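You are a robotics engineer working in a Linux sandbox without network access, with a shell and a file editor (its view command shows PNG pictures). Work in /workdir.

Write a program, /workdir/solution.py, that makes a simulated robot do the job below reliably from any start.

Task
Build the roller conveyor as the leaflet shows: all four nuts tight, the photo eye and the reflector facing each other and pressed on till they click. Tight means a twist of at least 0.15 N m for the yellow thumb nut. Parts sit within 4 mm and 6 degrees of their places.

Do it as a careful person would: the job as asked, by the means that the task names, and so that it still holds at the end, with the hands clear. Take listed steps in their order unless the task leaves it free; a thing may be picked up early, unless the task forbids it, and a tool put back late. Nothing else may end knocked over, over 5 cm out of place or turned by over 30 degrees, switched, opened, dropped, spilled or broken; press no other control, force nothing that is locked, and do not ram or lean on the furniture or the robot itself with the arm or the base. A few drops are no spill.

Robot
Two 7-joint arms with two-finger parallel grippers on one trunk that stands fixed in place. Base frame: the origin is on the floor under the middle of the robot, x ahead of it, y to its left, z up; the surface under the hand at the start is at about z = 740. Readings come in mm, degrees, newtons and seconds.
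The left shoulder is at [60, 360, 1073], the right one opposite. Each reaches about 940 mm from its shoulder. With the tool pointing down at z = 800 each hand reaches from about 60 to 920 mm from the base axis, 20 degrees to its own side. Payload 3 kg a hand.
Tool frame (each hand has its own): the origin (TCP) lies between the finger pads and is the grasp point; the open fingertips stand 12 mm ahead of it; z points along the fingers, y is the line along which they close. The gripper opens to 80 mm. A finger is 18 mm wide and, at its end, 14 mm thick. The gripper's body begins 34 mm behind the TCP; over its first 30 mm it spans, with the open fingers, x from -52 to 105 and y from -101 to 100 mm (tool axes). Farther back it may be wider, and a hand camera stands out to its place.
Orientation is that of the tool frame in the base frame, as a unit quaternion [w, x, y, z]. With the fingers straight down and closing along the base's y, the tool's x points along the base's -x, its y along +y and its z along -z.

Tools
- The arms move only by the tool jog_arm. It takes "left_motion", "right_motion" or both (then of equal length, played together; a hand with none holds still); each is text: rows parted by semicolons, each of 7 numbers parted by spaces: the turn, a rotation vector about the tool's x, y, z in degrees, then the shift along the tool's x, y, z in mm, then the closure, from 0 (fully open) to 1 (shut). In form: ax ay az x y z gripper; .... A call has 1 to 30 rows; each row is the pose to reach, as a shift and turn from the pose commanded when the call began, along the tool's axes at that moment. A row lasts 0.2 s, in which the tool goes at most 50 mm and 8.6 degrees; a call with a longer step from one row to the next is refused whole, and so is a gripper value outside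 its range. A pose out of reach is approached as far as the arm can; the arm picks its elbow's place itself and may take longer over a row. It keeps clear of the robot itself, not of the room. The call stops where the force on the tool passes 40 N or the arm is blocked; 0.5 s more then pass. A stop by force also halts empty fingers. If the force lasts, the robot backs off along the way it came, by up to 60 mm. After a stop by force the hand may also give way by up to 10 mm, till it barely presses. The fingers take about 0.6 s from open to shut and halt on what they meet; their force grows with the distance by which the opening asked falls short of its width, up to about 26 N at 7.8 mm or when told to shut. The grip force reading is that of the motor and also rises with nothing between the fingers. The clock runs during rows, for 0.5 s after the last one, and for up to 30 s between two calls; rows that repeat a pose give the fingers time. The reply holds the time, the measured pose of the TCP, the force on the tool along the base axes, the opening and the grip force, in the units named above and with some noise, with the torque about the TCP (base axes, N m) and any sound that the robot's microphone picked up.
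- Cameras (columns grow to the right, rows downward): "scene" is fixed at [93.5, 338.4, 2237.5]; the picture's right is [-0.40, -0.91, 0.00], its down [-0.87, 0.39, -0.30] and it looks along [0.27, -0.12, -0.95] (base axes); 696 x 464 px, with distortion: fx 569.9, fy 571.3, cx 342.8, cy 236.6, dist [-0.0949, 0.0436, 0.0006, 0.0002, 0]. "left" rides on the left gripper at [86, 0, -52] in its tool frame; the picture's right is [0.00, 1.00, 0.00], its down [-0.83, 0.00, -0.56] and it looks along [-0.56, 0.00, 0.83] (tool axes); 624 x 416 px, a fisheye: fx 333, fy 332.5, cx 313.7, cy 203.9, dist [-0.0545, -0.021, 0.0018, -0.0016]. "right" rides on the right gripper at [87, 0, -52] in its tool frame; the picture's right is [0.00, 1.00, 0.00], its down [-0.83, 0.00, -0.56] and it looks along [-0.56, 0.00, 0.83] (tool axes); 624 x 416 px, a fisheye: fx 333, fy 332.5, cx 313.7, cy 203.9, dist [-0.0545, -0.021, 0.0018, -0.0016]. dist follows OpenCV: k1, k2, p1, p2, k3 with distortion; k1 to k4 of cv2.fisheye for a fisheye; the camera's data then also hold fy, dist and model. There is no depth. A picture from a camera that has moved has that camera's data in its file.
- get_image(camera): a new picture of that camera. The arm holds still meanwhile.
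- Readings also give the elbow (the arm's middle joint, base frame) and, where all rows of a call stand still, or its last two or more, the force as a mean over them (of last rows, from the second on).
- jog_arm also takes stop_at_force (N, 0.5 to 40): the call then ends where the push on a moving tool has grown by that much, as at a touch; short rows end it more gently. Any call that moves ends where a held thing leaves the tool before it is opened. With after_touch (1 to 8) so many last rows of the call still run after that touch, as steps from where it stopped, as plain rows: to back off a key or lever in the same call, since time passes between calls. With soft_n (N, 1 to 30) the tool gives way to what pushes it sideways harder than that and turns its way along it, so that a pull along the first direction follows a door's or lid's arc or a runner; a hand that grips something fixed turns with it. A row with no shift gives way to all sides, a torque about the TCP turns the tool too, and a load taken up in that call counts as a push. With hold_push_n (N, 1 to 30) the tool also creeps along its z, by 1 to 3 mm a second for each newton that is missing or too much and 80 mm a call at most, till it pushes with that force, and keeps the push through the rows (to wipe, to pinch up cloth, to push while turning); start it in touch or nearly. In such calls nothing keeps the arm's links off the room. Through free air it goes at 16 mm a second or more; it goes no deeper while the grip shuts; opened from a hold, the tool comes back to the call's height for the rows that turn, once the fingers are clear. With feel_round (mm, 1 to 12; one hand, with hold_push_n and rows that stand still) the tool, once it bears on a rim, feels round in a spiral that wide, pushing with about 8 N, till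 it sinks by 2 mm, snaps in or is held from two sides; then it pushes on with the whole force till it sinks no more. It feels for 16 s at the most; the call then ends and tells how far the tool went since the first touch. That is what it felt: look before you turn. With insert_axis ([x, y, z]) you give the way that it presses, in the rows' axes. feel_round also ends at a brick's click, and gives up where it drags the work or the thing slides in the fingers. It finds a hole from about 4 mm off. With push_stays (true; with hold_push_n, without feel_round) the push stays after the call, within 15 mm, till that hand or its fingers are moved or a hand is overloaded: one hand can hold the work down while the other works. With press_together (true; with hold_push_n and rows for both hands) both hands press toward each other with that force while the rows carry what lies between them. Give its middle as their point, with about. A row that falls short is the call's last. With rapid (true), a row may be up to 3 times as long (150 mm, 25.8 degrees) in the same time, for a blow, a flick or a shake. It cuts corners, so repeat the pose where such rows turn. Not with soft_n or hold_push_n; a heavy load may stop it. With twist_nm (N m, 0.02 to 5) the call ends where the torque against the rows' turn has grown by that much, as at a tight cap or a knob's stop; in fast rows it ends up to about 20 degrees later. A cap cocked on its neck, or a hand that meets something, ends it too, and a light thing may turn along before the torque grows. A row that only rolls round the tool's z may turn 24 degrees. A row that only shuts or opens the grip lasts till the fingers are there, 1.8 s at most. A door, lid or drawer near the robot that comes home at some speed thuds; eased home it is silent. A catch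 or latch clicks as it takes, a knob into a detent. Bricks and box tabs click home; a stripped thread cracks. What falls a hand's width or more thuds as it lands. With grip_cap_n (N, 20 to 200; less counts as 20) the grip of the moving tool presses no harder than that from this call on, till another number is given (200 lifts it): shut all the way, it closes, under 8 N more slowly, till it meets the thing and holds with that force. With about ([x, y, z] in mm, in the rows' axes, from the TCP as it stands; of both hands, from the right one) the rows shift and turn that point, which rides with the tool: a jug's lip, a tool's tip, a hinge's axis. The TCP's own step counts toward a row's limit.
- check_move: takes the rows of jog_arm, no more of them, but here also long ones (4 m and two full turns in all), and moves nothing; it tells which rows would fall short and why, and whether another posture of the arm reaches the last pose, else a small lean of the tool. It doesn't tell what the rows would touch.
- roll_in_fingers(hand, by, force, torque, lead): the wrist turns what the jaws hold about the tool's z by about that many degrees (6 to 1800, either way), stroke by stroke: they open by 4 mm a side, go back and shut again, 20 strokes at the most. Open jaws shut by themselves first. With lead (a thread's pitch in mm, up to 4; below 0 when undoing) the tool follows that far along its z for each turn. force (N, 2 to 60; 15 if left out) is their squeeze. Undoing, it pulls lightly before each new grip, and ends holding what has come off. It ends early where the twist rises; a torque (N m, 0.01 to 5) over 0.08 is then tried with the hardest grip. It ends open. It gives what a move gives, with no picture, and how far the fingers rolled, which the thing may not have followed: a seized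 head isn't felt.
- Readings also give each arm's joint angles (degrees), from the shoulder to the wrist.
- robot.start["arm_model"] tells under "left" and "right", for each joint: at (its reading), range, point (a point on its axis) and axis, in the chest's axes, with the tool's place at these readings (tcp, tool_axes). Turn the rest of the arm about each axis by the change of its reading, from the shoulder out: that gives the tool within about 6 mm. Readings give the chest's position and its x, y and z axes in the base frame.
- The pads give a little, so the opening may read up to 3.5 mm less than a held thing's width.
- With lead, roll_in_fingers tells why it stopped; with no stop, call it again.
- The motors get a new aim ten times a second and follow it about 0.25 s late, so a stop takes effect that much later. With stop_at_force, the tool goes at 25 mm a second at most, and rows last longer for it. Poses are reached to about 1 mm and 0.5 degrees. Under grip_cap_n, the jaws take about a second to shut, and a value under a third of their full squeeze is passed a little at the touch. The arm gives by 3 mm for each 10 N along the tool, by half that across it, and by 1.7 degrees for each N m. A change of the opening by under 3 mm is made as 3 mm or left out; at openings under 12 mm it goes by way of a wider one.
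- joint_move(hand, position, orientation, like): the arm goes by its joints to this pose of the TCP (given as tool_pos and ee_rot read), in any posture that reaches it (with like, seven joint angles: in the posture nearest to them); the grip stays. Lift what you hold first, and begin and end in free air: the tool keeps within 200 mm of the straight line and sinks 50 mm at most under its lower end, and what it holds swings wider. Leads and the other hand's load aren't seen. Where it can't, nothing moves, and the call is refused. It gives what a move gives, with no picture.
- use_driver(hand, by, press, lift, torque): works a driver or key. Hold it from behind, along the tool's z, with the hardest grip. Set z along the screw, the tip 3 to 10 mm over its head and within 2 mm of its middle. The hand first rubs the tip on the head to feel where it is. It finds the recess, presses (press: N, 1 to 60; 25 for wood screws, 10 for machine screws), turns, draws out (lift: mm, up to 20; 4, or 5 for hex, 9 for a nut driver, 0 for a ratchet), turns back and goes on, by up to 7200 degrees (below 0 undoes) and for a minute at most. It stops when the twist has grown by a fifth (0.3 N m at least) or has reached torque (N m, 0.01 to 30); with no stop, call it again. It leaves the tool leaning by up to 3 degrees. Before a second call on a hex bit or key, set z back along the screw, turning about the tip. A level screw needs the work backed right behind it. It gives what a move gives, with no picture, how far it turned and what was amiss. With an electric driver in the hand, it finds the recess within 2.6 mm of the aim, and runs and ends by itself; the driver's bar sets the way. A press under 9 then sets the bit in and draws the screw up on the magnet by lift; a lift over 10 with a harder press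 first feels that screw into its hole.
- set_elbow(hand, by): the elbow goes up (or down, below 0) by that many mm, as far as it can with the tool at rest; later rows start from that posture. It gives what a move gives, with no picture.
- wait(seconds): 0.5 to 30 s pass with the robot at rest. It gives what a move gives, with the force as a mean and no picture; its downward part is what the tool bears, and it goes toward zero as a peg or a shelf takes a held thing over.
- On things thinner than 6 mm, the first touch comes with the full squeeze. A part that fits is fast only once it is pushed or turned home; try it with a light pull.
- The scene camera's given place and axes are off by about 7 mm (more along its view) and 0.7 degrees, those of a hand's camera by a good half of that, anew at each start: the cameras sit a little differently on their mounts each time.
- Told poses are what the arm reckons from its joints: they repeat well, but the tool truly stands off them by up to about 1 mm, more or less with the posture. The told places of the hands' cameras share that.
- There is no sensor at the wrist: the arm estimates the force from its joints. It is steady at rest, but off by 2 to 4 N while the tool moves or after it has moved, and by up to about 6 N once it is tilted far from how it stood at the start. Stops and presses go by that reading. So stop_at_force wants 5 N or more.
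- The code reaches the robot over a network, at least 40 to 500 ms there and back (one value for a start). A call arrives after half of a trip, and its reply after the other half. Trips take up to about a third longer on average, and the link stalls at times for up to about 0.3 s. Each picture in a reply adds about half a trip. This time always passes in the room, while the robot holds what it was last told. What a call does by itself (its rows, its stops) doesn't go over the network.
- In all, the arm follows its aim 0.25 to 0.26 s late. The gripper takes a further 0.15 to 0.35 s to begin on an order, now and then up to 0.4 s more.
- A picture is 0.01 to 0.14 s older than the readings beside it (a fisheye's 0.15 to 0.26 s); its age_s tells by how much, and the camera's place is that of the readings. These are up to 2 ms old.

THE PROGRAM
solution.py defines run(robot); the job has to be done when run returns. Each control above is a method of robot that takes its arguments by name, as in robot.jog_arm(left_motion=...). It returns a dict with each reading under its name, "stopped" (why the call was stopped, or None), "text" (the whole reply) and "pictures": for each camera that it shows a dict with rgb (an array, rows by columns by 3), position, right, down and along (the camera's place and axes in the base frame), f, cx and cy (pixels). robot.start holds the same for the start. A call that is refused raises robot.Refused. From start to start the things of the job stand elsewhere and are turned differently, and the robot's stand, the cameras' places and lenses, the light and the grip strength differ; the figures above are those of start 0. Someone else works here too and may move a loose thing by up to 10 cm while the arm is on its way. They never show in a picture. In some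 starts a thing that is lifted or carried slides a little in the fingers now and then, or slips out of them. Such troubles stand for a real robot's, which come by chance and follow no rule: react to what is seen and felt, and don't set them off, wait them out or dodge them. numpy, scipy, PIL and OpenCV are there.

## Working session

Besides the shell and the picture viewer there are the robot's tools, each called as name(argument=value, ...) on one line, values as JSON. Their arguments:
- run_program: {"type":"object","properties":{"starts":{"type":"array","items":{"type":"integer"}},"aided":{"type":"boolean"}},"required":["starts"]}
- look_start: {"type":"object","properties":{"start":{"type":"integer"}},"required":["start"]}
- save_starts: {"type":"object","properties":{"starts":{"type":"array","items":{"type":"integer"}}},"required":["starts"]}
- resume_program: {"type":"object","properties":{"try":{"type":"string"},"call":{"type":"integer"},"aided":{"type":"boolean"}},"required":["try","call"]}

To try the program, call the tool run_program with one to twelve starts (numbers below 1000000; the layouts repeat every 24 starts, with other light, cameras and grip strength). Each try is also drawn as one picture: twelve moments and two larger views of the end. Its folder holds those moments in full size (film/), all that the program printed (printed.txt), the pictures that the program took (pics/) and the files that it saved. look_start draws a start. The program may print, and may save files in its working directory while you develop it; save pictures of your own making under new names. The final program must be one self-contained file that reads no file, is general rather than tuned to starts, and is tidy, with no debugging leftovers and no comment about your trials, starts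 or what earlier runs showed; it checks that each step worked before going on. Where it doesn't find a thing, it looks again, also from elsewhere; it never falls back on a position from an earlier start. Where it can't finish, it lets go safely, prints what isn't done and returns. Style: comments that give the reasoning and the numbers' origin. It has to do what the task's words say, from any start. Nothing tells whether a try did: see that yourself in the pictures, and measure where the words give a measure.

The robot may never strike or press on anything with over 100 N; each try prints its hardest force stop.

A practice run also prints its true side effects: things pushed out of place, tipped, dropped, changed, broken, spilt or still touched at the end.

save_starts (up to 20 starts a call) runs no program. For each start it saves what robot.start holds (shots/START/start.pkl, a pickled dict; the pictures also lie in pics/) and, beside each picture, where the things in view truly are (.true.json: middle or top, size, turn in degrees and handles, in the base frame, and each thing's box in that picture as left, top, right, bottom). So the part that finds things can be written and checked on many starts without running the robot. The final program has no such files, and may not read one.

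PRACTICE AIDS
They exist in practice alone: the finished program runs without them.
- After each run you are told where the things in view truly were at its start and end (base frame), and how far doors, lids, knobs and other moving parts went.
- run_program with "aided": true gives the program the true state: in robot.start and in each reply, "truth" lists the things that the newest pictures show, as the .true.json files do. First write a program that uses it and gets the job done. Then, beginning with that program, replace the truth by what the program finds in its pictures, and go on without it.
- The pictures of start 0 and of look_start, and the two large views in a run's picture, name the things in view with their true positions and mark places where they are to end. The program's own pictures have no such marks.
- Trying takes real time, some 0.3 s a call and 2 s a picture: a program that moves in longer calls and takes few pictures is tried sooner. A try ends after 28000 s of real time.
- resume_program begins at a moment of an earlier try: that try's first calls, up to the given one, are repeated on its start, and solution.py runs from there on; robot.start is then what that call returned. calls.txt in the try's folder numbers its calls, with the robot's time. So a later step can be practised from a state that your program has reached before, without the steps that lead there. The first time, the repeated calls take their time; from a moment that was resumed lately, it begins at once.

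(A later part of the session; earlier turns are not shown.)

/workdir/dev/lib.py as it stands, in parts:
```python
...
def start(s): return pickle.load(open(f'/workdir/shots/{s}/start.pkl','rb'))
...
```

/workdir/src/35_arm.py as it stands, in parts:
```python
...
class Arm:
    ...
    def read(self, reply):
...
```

```bash
cd /workdir; cat dev/base.py dev/top.py dev/survey_prog.py dev/t14.py; ls runs view; cat solution.py
```

```text
import glob,pickle,time
for f in sorted(glob.glob('/workdir/src/[0-9]*.py')): exec(compile(open(f).read(),f,'exec'))
np.set_printoptions(suppress=True,precision=2,linewidth=170)
def six(T): return np.r_[T[:3,3],turn_vector(T[:3,:3])]
CAM=np.array([86,0,-52.])
def go(a,T):
    q,ok=a.kin.solve(T[None]); 
    if not ok[0]: print('unreach',T[:3,3])
    a.swing(T,q[0])
def camgo(a,c,yaw,pitch):
    R=hand_down(yaw,pitch); go(a,pose(np.array(c)-R@CAM,R))
def park(a): go(a,pose((400,380 if a.side=='left' else -380,1100),hand_down(0,-10)))
def calibrate(a,c):
    V=[]
    sg=1 if a.side=='left' else -1
    camgo(a,(c[0]-40,c[1]+20*sg,1020),0,-22); V.append(a.look())
    for yaw in (-70,0,70):
        go(a,pose((c[0]-40,c[1]+20*sg,950),hand_down(yaw))); V.append(a.look())
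    camgo(a,(c[0]-210,c[1],960),0,18); V.append(a.look())
    P,E=fit_mount([(v.T,find_plate(v)[0]) for v in V])
    a.mount=a.mount@E
    return P
class Resumed:
    def __init__(s,robot,n):
        s.r=robot; s.start=dict(pickle.load(open(f'/workdir/shots/{n}/start.pkl','rb')))
    def __getattr__(s,k): return getattr(s.r,k)
def arms(robot,n,state=None):
    r=Resumed(robot,n); A=[Arm(r,s) for s in ('left','right')]
    if state:
        st=pickle.load(open(state,'rb'))
        for a in A: a.mount,a.bias=st[a.side]
        o=robot.wait(seconds=0.5)
        for a in A: a.read(o); a.aim=a.T.copy(); a.closure=0 if a.width>78 else 1-a.width/80
        return A[0],A[1],st['plate']
    return A
def tell(a,tag,P=None):
    T=a.T if P is None else inv(P)@a.T
    t=a.reply['text']; extra=[l for l in t.split('\n') if l and not l.startswith(('left_','right_','t:','chest','stopped')) and 'joints allow' not in l]
    print(tag,T[:3,3],'F',a.force,'M',np.array(a.reply[a.side+'_moment']),'w',a.width,'g',a.reply[a.side+'_grasp_force'],'t',a.reply['t'],'|',(a.reply['stopped'] or '')[:110],'|',' '.join(extra)[:300])
def local(a,P):
    v=a.look(); Q,n=register(v,P)
    print('  reg',n,None if Q is None else six(inv(P)@Q))
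    return (P if Q is None else Q),v

def pick(a,G,opening=50,up=110):
    go(a,shifted(G,up*Z)); a.fingers(opening); a.look()
    a.move(shifted(G,25*Z)); a.glide(G,50,stop_at_force=10); tell(a,'down')
    a.fingers(0); tell(a,'shut'); a.look(); a.move(shifted(G,160*Z))
exec(open('/workdir/dev/lib.py').read())
W=pickle.load(open('/workdir/dev/worlds.pkl','rb'))
COL={'blue roller':(40,80,255),'grey roller':(150,150,150),'rail':(255,255,255),'nut':(255,220,0),'end stop':(255,0,0),'photo eye':(0,0,0),'reflector':(255,130,0),'tray':(190,140,80)}
def topview(P,L,th,k=0.33):
    im=np.full((int(720*k),int(1220*k),3),(70,110,140),np.uint8)
    def put(bx,c):
        for B,h in bx.items:
            p=apply(inv(P),apply(B,h*CORNERS)); uv=np.c_[610-p[:,1],430-p[:,0]]*k
            cv2.fillConvexPoly(im,cv2.convexHull((uv*8).astype(np.int32)),c,cv2.LINE_AA,3)
    f=frame_boxes().moved(P); put(Boxes(f.items[:1]),(110,120,110)); put(Boxes(f.items[1:]),(200,200,200)); put(leaflet_boxes(L),(220,215,200))
    for n,T in sorted(th,key=lambda t:t[0]!='tray'): put(KINDS[n].shape.boxes.moved(T),COL[n])
    return im
#MAIN
if 1:
    save('a.png',tiles([label(np.pad(topview(*W[s]),((2,2),(2,2),(0,0))),f'{s} {W[s][0][0,3]:.0f},{W[s][0][1,3]:.0f}') for s in W],4))
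import pickle
for f in ('10_geometry','15_sizes','20_camera','30_kin','40_plate'): exec(open(f'/workdir/src/{f}.py').read())
CAM=np.array([86,0,-52.])
def quat(R): x,y,z,w=Rotation.from_matrix(R).as_quat(); return [w,x,y,z]
def run(robot):
    st=robot.start
    chest=pose(st['chest position'],np.array(st['chest axes']).T)
    K={s:Kinematics(st['arm_model'][s],chest) for s in ('left','right')}
    log=[]
    def go(s,T):
        q,ok=K[s].solve(T[None])
        o=robot.joint_move(hand=s,position=T[:3,3].tolist(),orientation=quat(T[:3,:3]),like=q[0].tolist())
        if o['stopped'] or not ok[0]: print(s,ok,o['stopped'])
    def shot(s,c,yaw,pitch,n=1):
        R=hand_down(yaw,pitch); go(s,pose(np.array(c)-R@CAM,R))
        for i in range(n):
            o=robot.get_image(camera=s); log.append((s,o))
    go('right',pose((400,-350,1100),hand_down(0,-10)))
    shot('left',(350,370,1160),0,-22)
    shot('left',(600,370,1160),0,-20)
    shot('left',(590,30,1160),0,-18)
    P,sc=find_plate(View(log[-1][1]['pictures']['left'])); c=P[:3,3]
    def calib(s,sg):
        for yaw in (-70,0,70):
            R=hand_down(yaw); shot(s,np.array([c[0]-40,c[1]+20*sg,950])+R@CAM,yaw,0)
        shot(s,(c[0]-210,c[1],960),0,18)
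        shot(s,(c[0]-40,c[1]+60*sg,1020),0,-22)
    calib('left',1)
    go('left',pose((400,380,1100),hand_down(0,-10)))
    shot('right',(350,-330,1160),0,-22)
    shot('right',(600,-330,1160),0,-20)
    shot('right',(380,0,1160),0,-22)
    calib('right',-1)
    shot('right',(c[0]+10,c[1]-60,1030),0,-3)
    pickle.dump(log,open('survey.pkl','wb'))
exec(open('/workdir/dev/lib.py').read())
DEBUG=len(sys.argv)>1
def leaflet_boxes(T):
    return Boxes([box((0,3),(-211,211),(0,297))]).moved(T)+Boxes([box((20,195),(-211,211),(0,35)),box((110,195),(-211,211),(0,205))]).moved(T@pose(R=rot(Y,-28.3)))
W={}
for s in (map(int,sys.argv[1:]) if DEBUG else range(24)):
    V,P=world(s)
    if V is None: continue
    t0=time.time()
    views=[V[k] for k in (0,1,2,8,9,10,7,15,16)]; scr=frame_boxes().moved(P)
    ch=Chart(views,P,740,(60,340),(-420,420),scr); L=find_leaflet(ch,views,scr)
    if L is None: print(s,'no leaflet'); continue
    r=read_leaflet(V[16],L); t1=time.time()
    scr=scr+leaflet_boxes(L)
    ch=Chart(views,P,753,(-285,420),(-600,600),scr); t2=time.time()
    th=find_things(ch,views,{k:k.count for k in PARTS+(TRAY,)},[],scr); t3=time.time()
    W[s]=(P,L,[(t.kind.name,t.T) for t in th])
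    e=[]
    for t in start_truth(s):
        d=min(norm(x.T[:3,3]-t['centre']) for x in th if x.kind.name.split()[-1] in t['name']) if any(x.kind.name.split()[-1] in t['name'] for x in th) else 999
        if d>3.2: e.append(f"{t['name']} {t['centre']} {d:.0f}")
    print(s,'leaf',(L[:2,3]-P[:2,3]).round(),round(heading(L[:3,1])-90),r and (list(map(int,r[0])),r[1]),len(th),'min %.2f'%min(t.score for t in th),[k.name for k in PARTS+(TRAY,) if sum(t.kind is k for t in th)<k.count],e,'%.0f %.0f %.0f'%(t1-t0,t2-t1,t3-t2),flush=True)
if not DEBUG: pickle.dump(W,open('/workdir/dev/worlds.pkl','wb'))
runs:
002_start1
004_start0
005_start0
006_start0
007_start0
008_start0
008_start1
008_start10
008_start11
008_start2
008_start3
008_start4
008_start5
008_start6
008_start7
008_start8
008_start9
009_start12
009_start13
009_start14
009_start15
009_start16
009_start17
009_start18
009_start19
009_start20
009_start21
009_start22
009_start23
010_start0
011_start0
012_start0
013_start0
014_start0
015_start0
016_start0
017_start0
018_start0

view:
a.png
b.png
leaf.png
sc0.png
sc1.png
surv.png
exec(open('/workdir/dev/base.py').read())
def dirn(a): return np.array([np.cos(np.radians(a)),np.sin(np.radians(a)),0])
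def low(R,opening):
    c=np.array([[x,y,12] for x in (-9,9) for y in (-opening/2-14,opening/2+14)])@R.T
    return c[:,2].min()
def el(a,tag): print('   el',tag,a.q.round(),np.round(a.reply[a.side+'_elbow']),a.reply['t'])
def push(a,tag,xy,R,tip,d,opening,speed=20):
    G=pose((xy[0],xy[1],tip-low(R,opening)),R)
    go(a,shifted(G,200*Z)); el(a,'go'); a.fingers(opening); el(a,'fing'); a.move(shifted(G,25*Z)); el(a,'down');a.look()
    a.glide(G,25,stop_at_force=6); tell(a,tag+' down'); a.look()
    a.glide(shifted(a.aim,d),speed,stop_at_force=10); el(a,'push')
    tell(a,tag+' pushed'); a.look(); a.move(shifted(a.aim,200*Z)); el(a,'up')
def pinch(a,tag,c,yaw,up):
    G=pose((c[0],c[1],751+up),hand_down(yaw))
    go(a,shifted(G,200*Z));el(a,'go'); a.fingers(30); a.move(shifted(G,25*Z)); el(a,'down'); a.settle(G); a.fingers(0); tell(a,tag+' shut'); a.look()
    a.glide(shifted(a.aim,25*Z),50); tell(a,tag+' up'); a.look()
    a.glide(shifted(a.aim,-60*Y),150); a.glide(shifted(a.aim,60*Y),150); a.read(a.robot.wait(seconds=10)); tell(a,tag+' wait'); a.look()
    a.glide(shifted(a.aim,-24*Z),25); a.fingers(34); a.move(shifted(a.aim,200*Z)); el(a,'up')
def run(robot):
    L,R,P=arms(robot,0,'/workdir/dev/state0.pkl')
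    park(R)
    pinch(L,'p13.5',(541,483),65,13.5)
    pinch(L,'p15.5',(755,474),76,15.5)
    park(L)
    u=dirn(-53)
    push(R,'axial',np.array([480,-199,0])-u*(43+3+14),hand_down(37),755.5,63*u,0)
    u=dirn(196)
    push(R,'side',np.array([761,-308,0])-u*(11+3+9),hand_down(16),752.8,43*u,36)
    u=dirn(-86)
    push(R,'stop',np.array([397.3,-172.5,0])-u*(58+3+14),hand_down(4),752.8,63*u,0)
    u=dirn(-64)
    push(R,'eye',np.array([328.6,-79.4,0])-u*(16+3+14),hand_down(26),752.8,43*u,0)
    park(R)
```

View /workdir/start0/pics/000_scene.png

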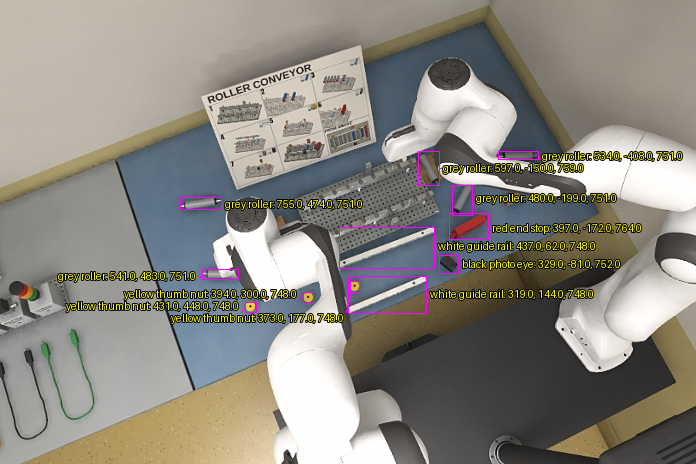

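```bash
cd /workdir; OMP_NUM_THREADS=1 python dev/top.py; ls runs/018_start0 runs/018_start0/pics | head -60
```

```text
runs/018_start0:
calls.txt
film
film.png
pics
printed.txt
solution.py

runs/018_start0/pics:
000_left.json
000_left.png
000_right.json
000_right.png
000_scene.json
000_scene.png
011_left.json
011_left.png
013_left.json
013_left.png
019_left.json
019_left.png
030_left.json
030_left.png
032_left.json
032_left.png
038_left.json
038_left.png
048_right.json
048_right.png
050_right.json
050_right.png
053_right.json
053_right.png
060_right.json
060_right.png
062_right.json
062_right.png
065_right.json
065_right.png
071_right.json
071_right.png
074_right.json
074_right.png
076_right.json
076_right.png
082_right.json
082_right.png
085_right.json
085_right.png
087_right.json
087_right.png
```

View /workdir/view/leaf.png

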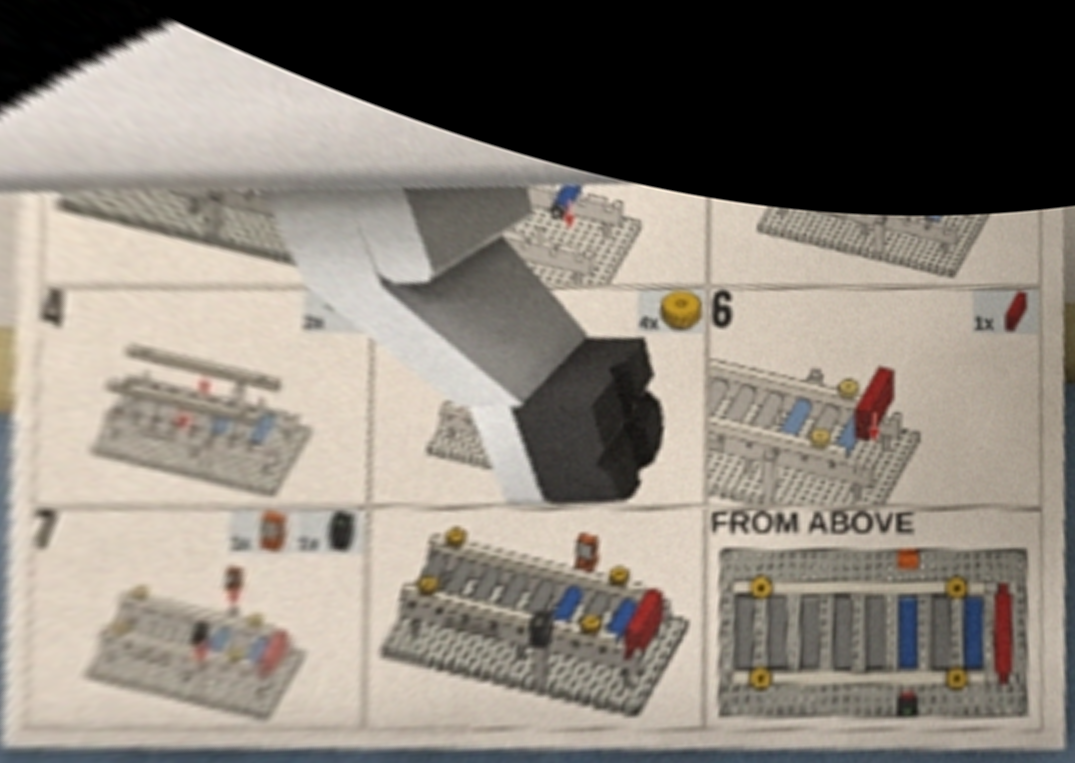

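View /workdir/view/a.png

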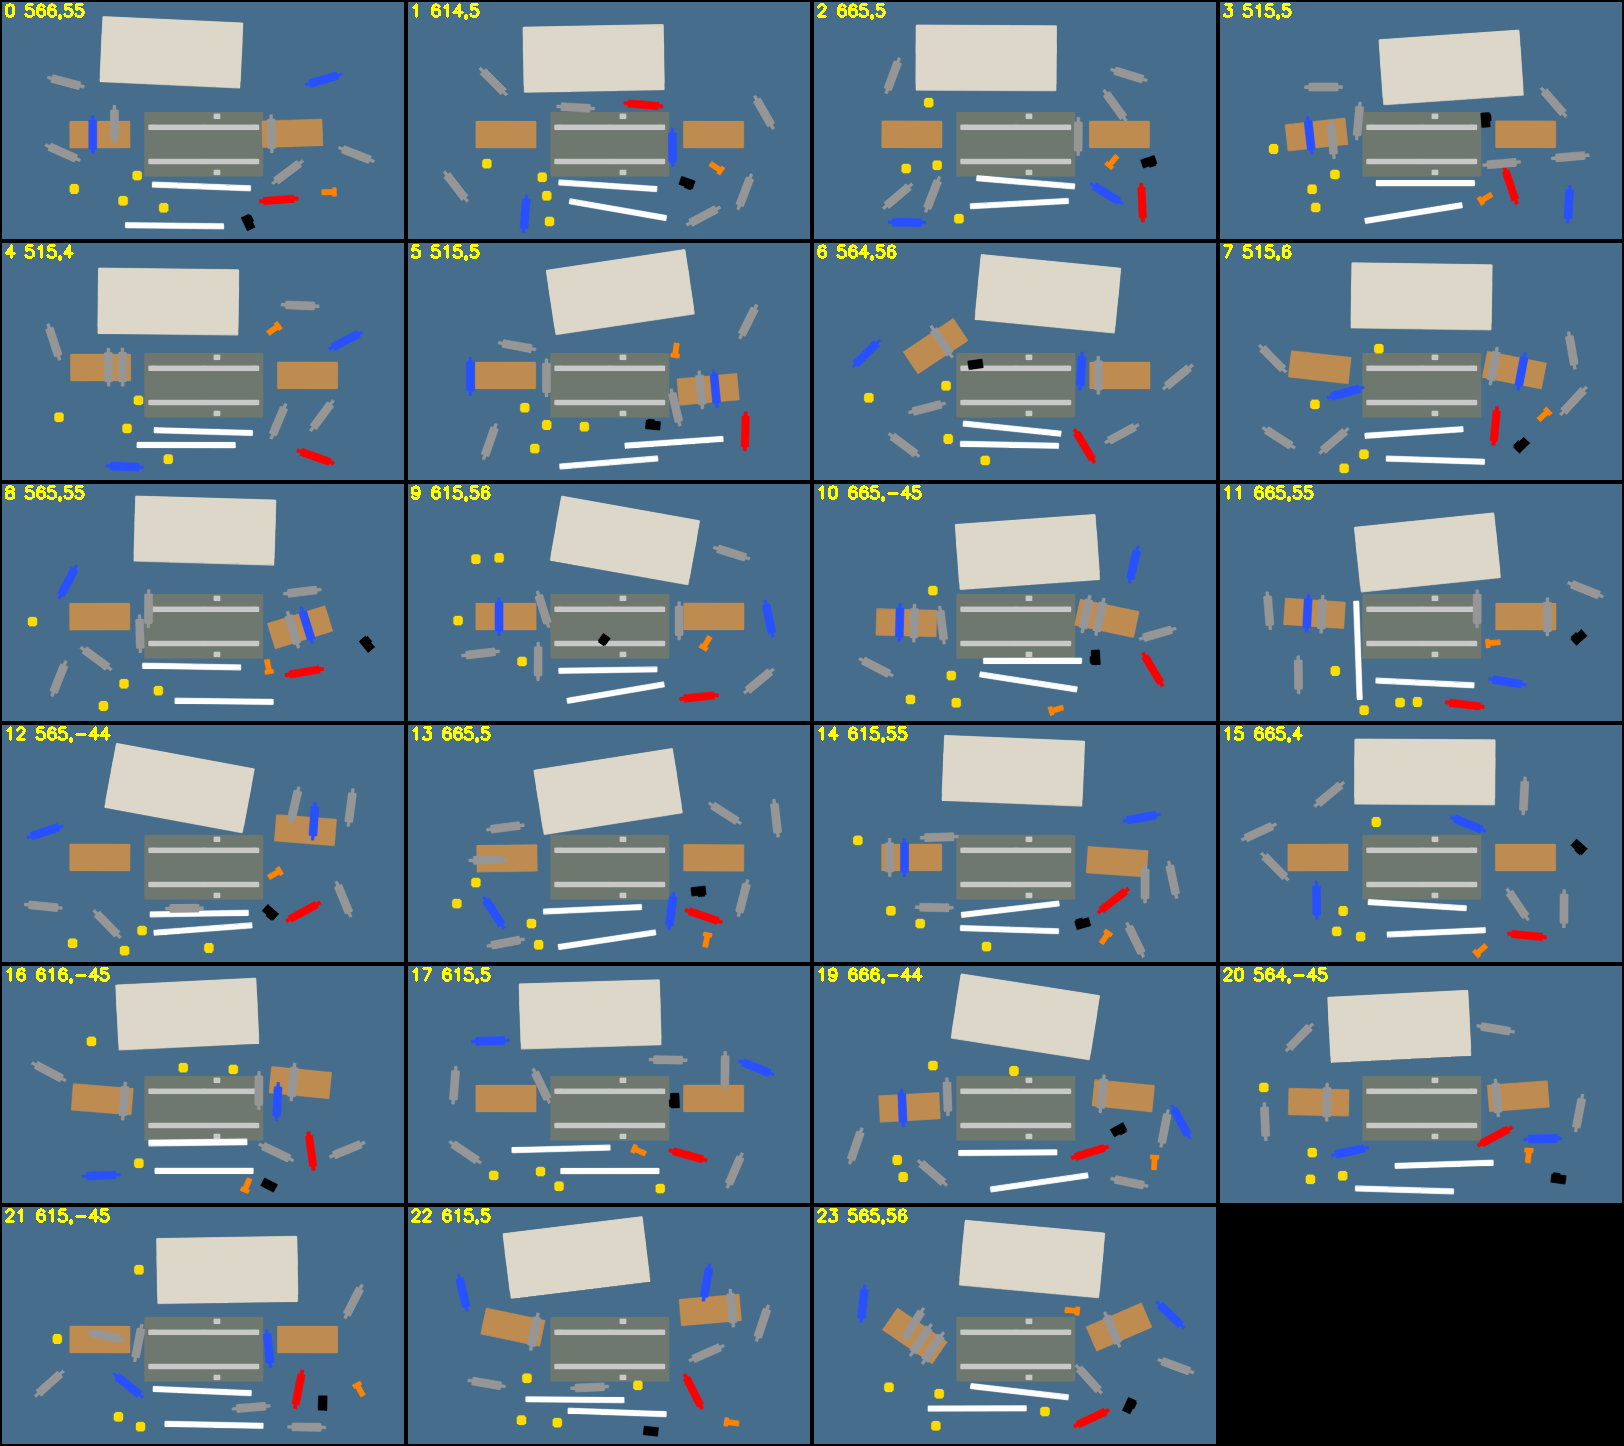

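```bash
cd /workdir; cat dev/t10.py | head -50; cat runs/009_start18/printed.txt | head; df -h . | tail -1; du -sh runs; for r in 013 014 015; do echo == $r; cat runs/${r}_start0/printed.txt | cut -c1-260 | head -40; done; grep -n roll runs/01[345]_start0/calls.txt | head
```

```text
exec(open('/workdir/dev/lib.py').read())
E=nudge([-1.89,4.61,2.88,0.04,-0.12,0.09]); V0,P=world(0)
VV={}
for f in sorted(glob.glob('/workdir/runs/005_start0/pics/*right.png')):
    n=int(f.split('/')[-1][:3])
    if n<42 or n>98: continue
    v=View(picture(f)); v.T=v.told@E; v.T[2,3]-=1.1; v.T[0,3]-=.3; v.tool=v.told@inv(V0[8].mount); v.bench=V0[8].bench; VV[n]=v
def draw(v,shape,T,r=40,screens=None):
    uv=v.project(T[:3,3]); d=norm(v.eye-T[:3,3]); k=150/(333*r/d)
    M=np.array([[-k,0,150+k*uv[0]],[0,-k,150+k*uv[1]]])
    im=cv2.warpAffine(v.rgb,M,(300,300),flags=cv2.INTER_CUBIC); im=(255*(im/255)**.7).astype(np.uint8)
    p,n,c=shape.outline(v,T,screens)
    for q,cc in zip(v.project(apply(T,p))@M[:,:2].T+M[:,2],c): cv2.circle(im,(int(q[0]*4),int(q[1]*4)),4,(0,255,0) if cc else (255,0,255),-1,shift=2)
    return im
def eye(w=12,h=21,lz=5,lr=9,lp=4): return Shape(block((-w,w),(-w,w),(-h,h),BLACK),drum(lr,X,(w,w+lp),RED,(0,0,lz)))
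def refl(w=12,h=21,f=10,t0=-7,t1=7,sw=12): return Shape(block((-w,w),(-w,w),(-h,-h+f),ORANGE),block((t0,t1),(-sw,sw),(-h+f,h),ORANGE),block((t1,t1+.5),(-10,10),(-8,19),GREY))
def stop(l=45,t=10,h=24,tl=58,tw=4,z0=-12,z1=4): return Shape(block((-l,l),(-t,t),(-h,h),RED),block((l,tl),(-tw,tw),(z0,z1),RED),block((-tl,-l),(-tw,tw),(z0,z1),RED))
def resid(shape,T,views):
    r=[]
    for v in views:
        Tv,_=fit(shape,T,[v],[.5,.5,.5,.1,.1,.1])
        p,n,c=shape.outline(v,Tv,None); st,ev=across_edges(v,v.project(apply(Tv,p)),n,c,3); r.append(st[:,6]/(st.max(1)+3))
    return np.concatenate(r).mean()
if __name__=='__main__':
  ims=[]
  for name,mk,views,T,par in (
    ('eye',eye,[VV[n] for n in VV if n<60],pose((329,-80,752),rot(Z,20)@np.array([[0,0,1],[-1,0,0],[0,-1,0.]])),dict(w=12,h=21,lz=5,lr=9,lp=4)),
    ('refl',refl,[VV[n] for n in VV if 60<n<80],None,dict(w=12,h=21,f=10,t0=-7,t1=7,sw=12)),
    ('stop',stop,[VV[n] for n in VV if n>80],pose((397,-172,764),rot(Z,-86)),dict(l=45,t=10,h=24,tl=58,tw=4,z0=-12,z1=4))):
    if T is None:
        c=[fit(mk(),pose((421,-317,752),rot(Z,y)@np.array([[0,0,1],[1,0,0],[0,1,0.]])),views,[5,5,0,0,0,15]) for y in range(0,360,30)]
        T=max(c,key=lambda c:c[1])[0]
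    t=time.time(); T,sh=fit(mk(),T,views,[3,3,1,0,0,5]); print(name,T[:3,3],heading(T[:3,0]),heading(T[:3,2]),sh,mk().likeness(views,T),time.time()-t)
    for it in range(2):
        for k in par:
            c=[par[k]+d for d in ((-2,-1,0,1,2) if it==0 else (-.5,0,.5))]; r=[resid(mk(**{**par,k:x}),T,views[1::2]) for x in c]; par[k]=c[int(np.argmax(r))]
        T,sh=fit(mk(**par),T,views,[1,1,1,0,0,1]); print(par,sh,T[:3,3],heading(T[:3,0]),heading(T[:3,2]))
    ims+=[draw(v,mk(**par),T,70 if name=='stop' else 35) for v in views[:6]]
  save('a.png',tiles(ims,6))
Traceback (most recent call last):
  File "solution.py", line 28, in run
    calib('left',1)
    ~~~~~^^^^^^^^^^
  File "solution.py", line 27, in calib
    shot(s,(c[0]-40,c[1]+60*sg,1020),0,-22)
/dev/vda        252G  2.2G   79G   3% /
707M	runs
== 013
down [438.62  99.89 775.14] F [-0.7 -0.6 -0.1] M [ 0.14 -0.02  0.05] w 34.3 g 0.1 t 87.9 | stopped in row 2 (left hand): the force on the tool changed by as much as was asked; the commanded pose now li | 
shut [438.22  99.99 775.74] F [ 1.2 -1.6  1. ] M [0.2  0.12 0.01] w 0.0 g 17.8 t 89.5 |  | 
  reg 145 [ 0.2  -0.17  0.11  0.03 -0.03  0.04]
over [51.65 55.04 99.47] F [-0.8  0.9 -1.4] M [-0.12 -0.14  0.05] w 0.0 g 17.5 t 102.6 |  | 
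[  0.04  -0.35 -26.97   0.03   0.13   0.12]
in [51.54 55.12 70.97] F [-2.1  0.9  0.1] M [-0.03 -0.07  0.17] w 0.0 g 18.3 t 104.9 |  | 
[ 0.12 -0.46  1.53  0.03  0.13  0.12]
rel [51.34 54.92 69.77] F [-0.2  0.5 -0.5] M [-0.02  0.    0.16] w 25.8 g 0.1 t 107.0 |  | 
down [372.62 176.79 754.34] F [0.1 0.  0.3] M [0.05 0.12 0.22] w 44.9 g 0.0 t 117.6 |  | 
shut [372.52 176.79 754.14] F [-0.8  0.2 -0.8] M [0.02 0.07 0.22] w 24.1 g 25.8 t 119.6 |  | 
  reg 131 [-0.31  0.24 -0.09  0.01 -0.02  0.06]
over [ 51.34 131.36 106.69] F [-0.5  0.2 -0.4] M [ 0.    0.03 -0.01] w 24.1 g 26.3 t 133.6 |  | 
in [ 51.54 130.36  94.39] F [-0.6 -0.7  0.3] M [ 0.16 -0.07  0.14] w 24.1 g 26.1 t 135.5 | stopped in row 6 (left hand): the force on the tool changed by as much as was asked; the commanded pose now li | 
roll [ 51.94 130.46  91.39] F [-0.5  0.6 -1.5] M [-0.33  0.05  0.05] w 38.1 g 0.1 t 200.0 |  | fingers rolled: 1140.0 strokes: 7
eft_elbow: [294.9, 417.2, 1292.0]
right_tool_pos: [400.2, -380.3, 1101.2]
right_ee_rot: [-0.086, 0.001, 0.996, -0.001]
right_ft_force: [-0.5, 0.6, 0.5]
right_mean force: [-0.46, 0.58, 0.57]
right_moment: [-0.13, 0.09, 0.07]
right_width: 28.9
right_grasp_force: 0.0
right_joint angles: [-2.8, -32.0, -0.2, 143.6, -0.7, 78.4, -2.8]
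right_elbow: [-37.9, -354.9, 1385.3]
chest position: [-0.1, 0.0, 1073.1]
chest axes: [[1.0, 0.0, 0.0], [0.0, 1.0, 0.0], [0.0, 0.0, 1.0]]
fingers rolled: 1140.0
strokes: 7
roll [ 51.94 130.26  90.09] F [-0.5 -0.2 -0.3] M [ 0.   -0.04 -0.02] w 38.1 g 0.1 t 261.8 |  | fingers rolled: 900.0 strokes: 6
]
left_elbow: [296.9, 421.9, 1289.1]
right_tool_pos: [400.2, -380.3, 1101.2]
right_ee_rot: [-0.086, 0.001, 0.996, -0.001]
right_ft_force: [0.1, 0.1, -0.8]
right_mean force: [0.09, 0.14, -0.77]
right_moment: [-0.08, 0.1, 0.1]
right_width: 28.9
right_grasp_force: 0.0
right_joint angles: [-2.8, -32.0, -0.2, 143.6, -0.7, 78.4, -2.8]
right_elbow: [-37.9, -354.9, 1385.3]
== 014
unreach [319.66 181.99 865.  ]
down [319.52 181.79 754.64] F [-0.5  0.6  0.2] M [-0.03  0.02  0.03] w 34.3 g 0.1 t 89.1 |  | 
shut [319.62 181.89 754.74] F [-0.6  0.4  0. ] M [-0.02  0.02  0.  ] w 13.6 g 26.4 t 90.6 |  | 
  reg 106 [-0.07  0.13 -0.29  0.09  0.11  0.03]
over [52.38 55.85 99.53] F [-0.2  1.4 -2.2] M [-0.01 -0.06  0.23] w 13.6 g 26.0 t 105.5 |  | 
[  0.85   0.38 -27.03  -0.19   0.15   0.03]
in [52.32 55.31 73.43] F [ 0.9 -0.2 -0.8] M [0.09 0.16 0.17] w 13.6 g 25.8 t 108.1 | stopped in row 6 (left hand): the force on the tool changed by as much as was asked; the commanded pose now li | 
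[ 0.31  0.32 -0.93 -0.19 -0.01  0.03]
rel [52.42 55.31 73.43] F [0.2 0.  0.5] M [-0.03  0.    0.12] w 25.5 g 0.0 t 110.0 |  | 
down [373.12 176.69 754.14] F [-1.2  1.8  0.6] M [-0.15 -0.12  0.17] w 44.5 g 0.0 t 120.6 |  | 
shut [373.02 176.69 754.14] F [-1.4  1.8  0.4] M [-0.13 -0.14  0.16] w 24.1 g 25.9 t 122.1 |  | 
  reg 132 [-0.21  0.36 -0.74  0.01 -0.04  0.05]
over [ 51.48 131.06 107.8 ] F [-0.9 -0.1 -1. ] M [ 0.14 -0.09  0.04] w 24.1 g 25.2 t 136.3 |  | 
in [ 51.87 130.66  95.6 ] F [ 1.3 -3.  -2.9] M [ 0.02 -0.22  0.07] w 24.1 g 26.3 t 138.2 | stopped in row 6 (left hand): the force on the tool changed by as much as was asked; the commanded pose now li | 
roll [ 51.77 130.26  92.5 ] F [-1.4  0.2 -0.6] M [ 0.04 -0.13  0.07] w 38.1 g 0.1 t 202.7 |  | fingers rolled: 1140.0 strokes: 7
roll [ 51.66 130.86  89.9 ] F [-0.7  0.4 -1.5] M [-0.04  0.02  0.05] w 38.1 g 0.2 t 264.6 |  | fingers rolled: 900.0 strokes: 6
roll [ 51.86 130.66  89.2 ] F [-0.5  0.5 -2.1] M [ 0.06 -0.2   0.27] w 37.7 g 0.0 t 308.3 | the twist at the wrist rose to the torque asked for | fingers rolled: 234.0 strokes: 5
the twist at the wrist rose to the torque asked for
== 015
down [ 397.58 -172.69  779.98] F [ 0.4  1.  -0.1] M [-0.14  0.12  0.05] w 43.9 g 0.1 t 306.2 |  | 
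shut [ 397.38 -172.69  780.08] F [0.2 0.8 0. ] M [-0.14  0.07  0.02] w 20.1 g 26.3 t 307.8 |  | 
  reg 140 [ 0.21 -0.18 -0.08  0.05  0.04 -0.07]
over [   0.13 -149.94   95.41] F [ 0.4  0.6 -1. ] M [-0.14  0.12  0.03] w 19.7 g 26.5 t 321.6 |  | 
[ -0.13   0.06 -18.21   0.05  -0.04  -0.03]
in [   0.54 -150.04   86.31] F [-0.4 -0.5 -1.7] M [ 0.09  0.09 -0.05] w 19.7 g 26.0 t 323.2 | stopped in row 4 (right hand): the force on the tool changed by as much as was asked; the commanded pose now l | 
[-0.54 -0.04 -9.11  0.05 -0.16 -0.03]
in2 [   0.05 -150.85   76.41] F [-0.2 -3.1  0.7] M [-0.14 -0.02  0.13] w 20.1 g 26.1 t 325.4 |  | 
rel [   0.05 -150.95   76.41] F [-0.7  0.7  0.6] M [-0.04  0.    0.08] w 29.9 g 0.2 t 327.3 |  | 
down [337.68 -77.29 755.88] F [0.2 0.5 0.5] M [-0.15  0.11  0.16] w 50.0 g 0.0 t 337.3 |  | 
shut [337.58 -77.39 755.88] F [0.3 0.4 0.6] M [-0.13  0.11  0.16] w 27.9 g 25.9 t 339.1 |  | 
  reg 109 [-0.74 -0.95  0.19 -0.02 -0.14 -0.23]
  reg 42 [-1.23 -0.87  0.43 -0.02 -0.13 -0.25]
over [-82.75 -44.45 109.43] F [ 0.3 -0.3  1. ] M [ 0.03  0.13 -0.06] w 27.9 g 25.9 t 357.4 |  | 
[ 0.22  0.05 15.43]
in6 [-82.36 -44.75 101.23] F [-0.3  0.   1.3] M [-0.16  0.1  -0.06] w 27.9 g 26.0 t 359.4 | stopped in row 5 (right hand): the force on the tool changed by as much as was asked; the commanded pose now l | 
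[ 0.62 -0.25  7.23]
in10 [-81.97 -45.24  94.53] F [ 0.  -0.4  3.3] M [-0.2   0.16 -0.09] w 27.9 g 26.2 t 361.6 | stopped in row 5 (right hand): the force on the tool changed by as much as was asked; the commanded pose now l | 
[ 1.02 -0.75  0.53]
in15 [-81.87 -45.74  93.43] F [ 1.  -1.  -0.2] M [-0.3   0.06  0.07] w 27.9 g 26.1 t 363.6 | stopped in row 4 (right hand): the force on the tool changed by as much as was asked; the commanded pose now l | heard: snap
[ 1.12 -1.25 -0.57]
in25 [-81.87 -45.74  93.43] F [ 1.6 -2.3  1.7] M [-0.34  0.06  0.04] w 27.9 g 26.3 t 365.8 | stopped in row 6 (right hand): the force on the tool changed by as much as was asked; the commanded pose now l | 
[ 1.12 -1.25 -0.57]
rel [-83.18 -44.25  93.13] F [-0.2  0.2  3. ] M [-0.35  0.07  0.1 ] w 37.1 g 0.1 t 367.7 |  | 
down [ 419.98 -315.79  755.48] F [0.  0.8 0.2] M [-0.04 -0.11  0.15] w 50.0 g 0.1 t 379.7 |  | 
shut [ 419.98 -315.89  755.48] F [0.1 0.7 0.1] M [-0.03 -0.1   0.15] w 13.6 g 26.0 t 381.5 |  | 
  reg 51 [-0.87 -0.96  0.41 -0.13 -0.05 -0.2 ]
  reg 0 None
over [ 84.18 -44.98 108.68] F [ 1.3 -0.7 -0.6] M [0.   0.17 0.06] w 13.6 g 26.3 t 398.7 |  | 
[-0.32 -0.48 14.68]
in6 [ 84.48 -45.28  94.98] F [ 1.  -0.1  2.2] M [-0.09  0.21  0.04] w 13.6 g 26.1 t 400.9 | stopped in row 7 (right hand): the force on the tool changed by as much as was asked; the commanded pose now l | 
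[-0.02 -0.78  0.98]
in10 [ 84.68 -45.58  94.98] F [1.3 0.3 1.4] M [-0.16  0.24  0.1 ] w 13.6 g 26.6 t 402.7 | stopped in row 4 (right hand): the force on the tool changed by as much as was asked; the commanded pose now l | 
[ 0.18 -1.08  0.98]
in15 [ 84.28 -45.68  93.98] F [ 1.5 -0.7 -0.9] M [-0.14  0.17  0.1 ] w 13.6 g 25.7 t 404.8 | stopped in row 5 (right hand): the force on the tool changed by as much as was asked; the commanded pose now l | heard: snap
[-0.22 -1.18 -0.02]
in25 [ 84.28 -45.68  93.98] F [-1.1 -3.2  1.1] M [-0.11  0.16  0.08] w 13.6 g 25.7 t 407.1 | stopped in row 6 (right hand): the force on the tool changed by as much as was asked; the commanded pose now l | 
[-0.22 -1.18 -0.02]
rel [ 84.28 -45.68  94.08] F [1.1 0.  1.2] M [-0.14  0.26  0.07] w 22.4 g 0.2 t 409.2 |  | 
runs/013_start0/calls.txt:94:94 200.0 s roll_in_fingers
runs/013_start0/calls.txt:96:96 261.8 s roll_in_fingers
runs/014_start0/calls.txt:94:94 202.7 s roll_in_fingers
runs/014_start0/calls.txt:96:96 264.6 s roll_in_fingers
runs/014_start0/calls.txt:98:98 308.3 s roll_in_fingers
runs/015_start0/calls.txt:94:94 202.9 s roll_in_fingers
runs/015_start0/calls.txt:96:96 264.9 s roll_in_fingers
runs/015_start0/calls.txt:98:98 289.8 s roll_in_fingers
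```

```bash
cd /workdir; cat > dev/q.py <<'E'
exec(open('/workdir/dev/lib.py').read())
for s in range(0,24,2):
    o=start(s); print(s,o['left_tool_pos'],o['left_ee_rot'],o['right_tool_pos'],o['right_ee_rot'],o['chest position'])
print(o['arm_model']['left']['range'],o['arm_model']['right']['range'])
print([k for k in o])
E
python dev/q.py; cat runs/014_start0/solution.py
```

```text
0 [454.5, 358.3, 1029.7] [0.0, 0.0, 1.0, 0.0] [519.6, -43.2, 1120.4] [0.0, 0.0, 1.0, 0.0] [-0.1, 0.0, 1073.1]
2 [609.0, 317.3, 1033.0] [0.0, 0.0, 1.0, 0.0] [508.7, -181.2, 1025.4] [0.0, -0.001, 1.0, 0.0] [-0.1, 0.0, 1073.0]
4 [603.0, 305.9, 1058.6] [0.0, 0.0, 1.0, 0.0] [515.6, -162.6, 1051.6] [0.0, 0.001, 1.0, -0.001] [-0.1, 0.1, 1073.1]
6 [606.7, 227.5, 1039.6] [0.0, 0.0, 1.0, 0.0] [663.3, -188.4, 1089.4] [0.0, 0.0, 1.0, 0.0] [-0.1, 0.1, 1072.8]
8 [433.4, 329.4, 1071.3] [0.0, 0.0, 1.0, 0.0] [643.2, -110.7, 1053.4] [0.0, 0.0, 1.0, 0.0] [0.1, -0.0, 1072.9]
10 [473.5, 219.8, 1057.2] [0.0, 0.0, 1.0, 0.0] [505.8, -259.1, 1021.6] [0.0, 0.0, 1.0, 0.0] [0.0, 0.0, 1073.0]
12 [511.4, 197.1, 1061.1] [-0.001, -0.001, 1.0, 0.0] [595.6, -273.7, 1019.2] [0.0, 0.0, 1.0, 0.0] [-0.1, -0.1, 1073.0]
14 [506.2, 309.3, 1032.1] [0.001, 0.0, 1.0, 0.0] [562.1, -112.9, 1082.3] [0.0, 0.0, 1.0, 0.0] [0.1, -0.0, 1072.9]
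16 [602.5, 221.1, 1053.4] [0.0, 0.0, 1.0, 0.0] [629.0, -219.5, 1054.2] [0.0, -0.001, 1.0, 0.0] [0.2, 0.1, 1073.1]
18 [581.9, 226.7, 1110.2] [0.0, 0.0, 1.0, 0.0] [468.3, -252.9, 1035.5] [0.0, 0.0, 1.0, 0.0] [0.2, 0.0, 1073.1]
20 [556.6, 237.3, 1101.3] [0.0, 0.0, 1.0, 0.0] [595.9, -180.7, 1073.6] [-0.001, 0.001, 1.0, 0.0] [0.2, -0.1, 1073.0]
22 [424.7, 291.6, 1037.2] [0.001, 0.001, 1.0, 0.0] [505.5, -182.5, 1059.8] [0.0, 0.0, 1.0, 0.0] [0.1, 0.0, 1072.9]
[[-164.0, 164.0], [-99.0, 99.0], [-164.0, 164.0], [6.0, 174.0], [-164.0, 164.0], [-33.0, 179.0], [-209.0, 119.0]] [[-164.0, 164.0], [-99.0, 99.0], [-164.0, 164.0], [6.0, 174.0], [-164.0, 164.0], [-33.0, 179.0], [-209.0, 119.0]]
['stopped', 'text', 't', 'left_tool_pos', 'left_ee_rot', 'left_ft_force', 'left_moment', 'left_width', 'left_grasp_force', 'left_joint angles', 'left_elbow', 'right_tool_pos', 'right_ee_rot', 'right_ft_force', 'right_moment', 'right_width', 'right_grasp_force', 'right_joint angles', 'right_elbow', 'chest position', 'chest axes', 'pictures', 'arm_model']
exec(open('/workdir/dev/base.py').read())
def run(robot):
    L,R,P=arms(robot,0,'/workdir/dev/state0.pkl')
    R.move(shifted(R.aim,100*Z)); park(R)
    a=L
    F=pose((319,144,748),rot(Z,-91))
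    G=F@pose((-38,0,7),hand_down(0))
    pick(a,G,34)
    def place(Q): return Q@pose((52,17,57.5+8),rot(Z,-90))@inv(F)@G
    S=place(P); go(a,shifted(S,80*Z)); a.move(shifted(S,27*Z)); Q,v=local(a,P); S=place(Q)
    a.settle(shifted(S,27*Z),lean=.15); tell(a,'over',Q); print(six(inv(S)@a.T)); a.look()
    a.glide(shifted(a.aim,-29*Z),25,stop_at_force=6); tell(a,'in',Q); print(six(inv(S)@a.T)); a.look()
    a.fingers(26); tell(a,'rel',Q); a.move(shifted(a.aim,90*Z)); a.look()
    # nut
    G=pose((373,177,748+6),hand_down(0))
    pick(a,G,45)
    def place(Q): return Q@pose((52,131,73.5+14),hand_down(0))
    S=place(P); go(a,shifted(S,80*Z)); a.move(shifted(S,20*Z)); Q,v=local(a,P); S=place(Q)
    a.settle(shifted(S,20*Z)); tell(a,'over',Q)
    a.glide(shifted(a.aim,-21*Z),15,stop_at_force=5); tell(a,'in',Q); a.look()
    for i in range(4):
        a.read(robot.roll_in_fingers(hand='left',by=1800,force=15,torque=0.25,lead=1.0)); a.resync(); tell(a,'roll',Q); a.look()
        if a.reply['stopped']: print(a.reply['stopped']); break
```

run_program(starts=[0], aided=true)

```text
start 0: the program ran to its end; ended at 182 s after 116 calls; force stops 0; side effects: none; picture: runs/019_start0/film.png
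truly, at the start (base frame, mm): grey roller middle [755.0, 474.0, 751.0], turned 166.0 degrees; grey roller middle [534.0, -408.0, 751.0], turned 159.0 degrees; grey roller middle [626.0, 326.0, 759.0], turned -90.0 degrees; grey roller middle [541.0, 483.0, 751.0], turned -25.0 degrees; grey roller middle [597.0, -150.0, 759.0], turned -88.0 degrees; blue roller middle [595.0, 391.0, 759.0], turned -90.0 degrees; grey roller middle [480.0, -199.0, 751.0], turned -143.0 degrees; blue roller middle [761.0, -308.0, 751.0], turned 16.0 degrees; white guide rail middle [319.0, 144.0, 748.0], turned -91.0 degrees; white guide rail middle [437.0, 62.0, 748.0], turned -92.0 degrees; red end stop middle [397.0, -172.0, 764.0], turned -176.0 degrees; yellow thumb nut middle [471.0, 257.0, 748.0], turned 10.0 degrees; yellow thumb nut middle [394.0, 300.0, 748.0], turned -38.0 degrees; yellow thumb nut middle [431.0, 448.0, 748.0], turned 47.0 degrees; yellow thumb nut middle [373.0, 177.0, 748.0], turned -38.0 degrees; black photo eye middle [329.0, -81.0, 752.0], turned 20.0 degrees
truly, at the end (base frame, mm): grey roller middle [755.0, 474.0, 751.0], turned 166.0 degrees; grey roller middle [534.0, -408.0, 751.0], turned 159.0 degrees; grey roller middle [626.0, 326.0, 759.0], turned -90.0 degrees; grey roller middle [597.0, -150.0, 759.0], turned -88.0 degrees; blue roller middle [595.0, 391.0, 759.0], turned -90.0 degrees; grey roller middle [480.0, -199.0, 751.0], turned -143.0 degrees; blue roller middle [761.0, -308.0, 751.0], turned 16.0 degrees; white guide rail middle [319.0, 144.0, 748.0], turned -91.0 degrees; white guide rail middle [437.0, 62.0, 748.0], turned -92.0 degrees; red end stop middle [397.0, -172.0, 764.0], turned -176.0 degrees; yellow thumb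 nut middle [373.0, 177.0, 748.0], turned -38.0 degrees; black photo eye middle [329.0, -81.0, 752.0], turned 20.0 degrees; orange reflector middle [420.0, -325.0, 752.0], turned 90.0 degrees; roller cradle middle [599.0, -215.0, 746.0], turned -88.0 degrees; roller cradle middle [595.0, 370.0, 746.0], turned -90.0 degrees
[21 34s] calib left [-0.9  1.5  1.6  0.5  0.   0.1] [ 0.   0.  -0.3] [565.5  55.4 751.3]
[47 78s] calib right [-1.9  5.2  2.8  0.1 -0.1  0.1] [-0.7  0.6 -1. ] [565.5  55.4 751.3]
[56 92s] bench [ 71.    4.  -11.3] [347. 598.   0.]
[116 181s]   found tray (600,-213,744) 92 up [0. 0. 1.] 0.62
[116 181s]   found guide rail (320,144,748) 89 up [0. 0. 1.] 0.84
[116 181s]   found guide rail (438,63,748) 88 up [0. 0. 1.] 0.92
[116 181s]   found end stop (397,-172,764) 94 up [0. 0. 1.] 0.95
[116 181s]   found reflector (421,-324,752) 177 up [-0.  1.  0.] 0.78
[116 181s]   found thumb nut (471,257,748) 0 up [0. 0. 1.] 0.98
[116 181s]   found thumb nut (374,177,748) 0 up [0. 0. 1.] 0.98
[116 181s]   found thumb nut (431,448,748) 0 up [0. 0. 1.] 0.96
[116 181s]   found thumb nut (395,301,748) 0 up [0. 0. 1.] 0.97
[116 181s]   found blue roller (595,392,757) 0 up [-0.  0.  1.] 0.77
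[116 181s]   found blue roller (762,-308,749) 106 up [0. 0. 1.] 0.80
[116 181s]   found grey roller (534,-407,749) 68 up [-0.  0.  1.] 0.85
[116 181s]   found grey roller (541,483,750) 66 up [0. 0. 1.] 0.84
[116 181s]   found grey roller (481,-199,750) 127 up [ 0. -0.  1.] 0.81
[116 181s]   found grey roller (755,474,750) 76 up [ 0. -0.  1.] 0.80
[116 181s]   found grey roller (626,326,758) -0 up [-0. -0.  1.] 0.85
[116 181s]   found grey roller (597,-149,757) 2 up [-0.  0.  1.] 0.87
[116 181s]   found photo eye (329,-79,752) -65 up [-0. -1.  0.] 0.83
[116 181s]   missing {'tray': 1} cpu 30
[116 181s] end cpu 30
```

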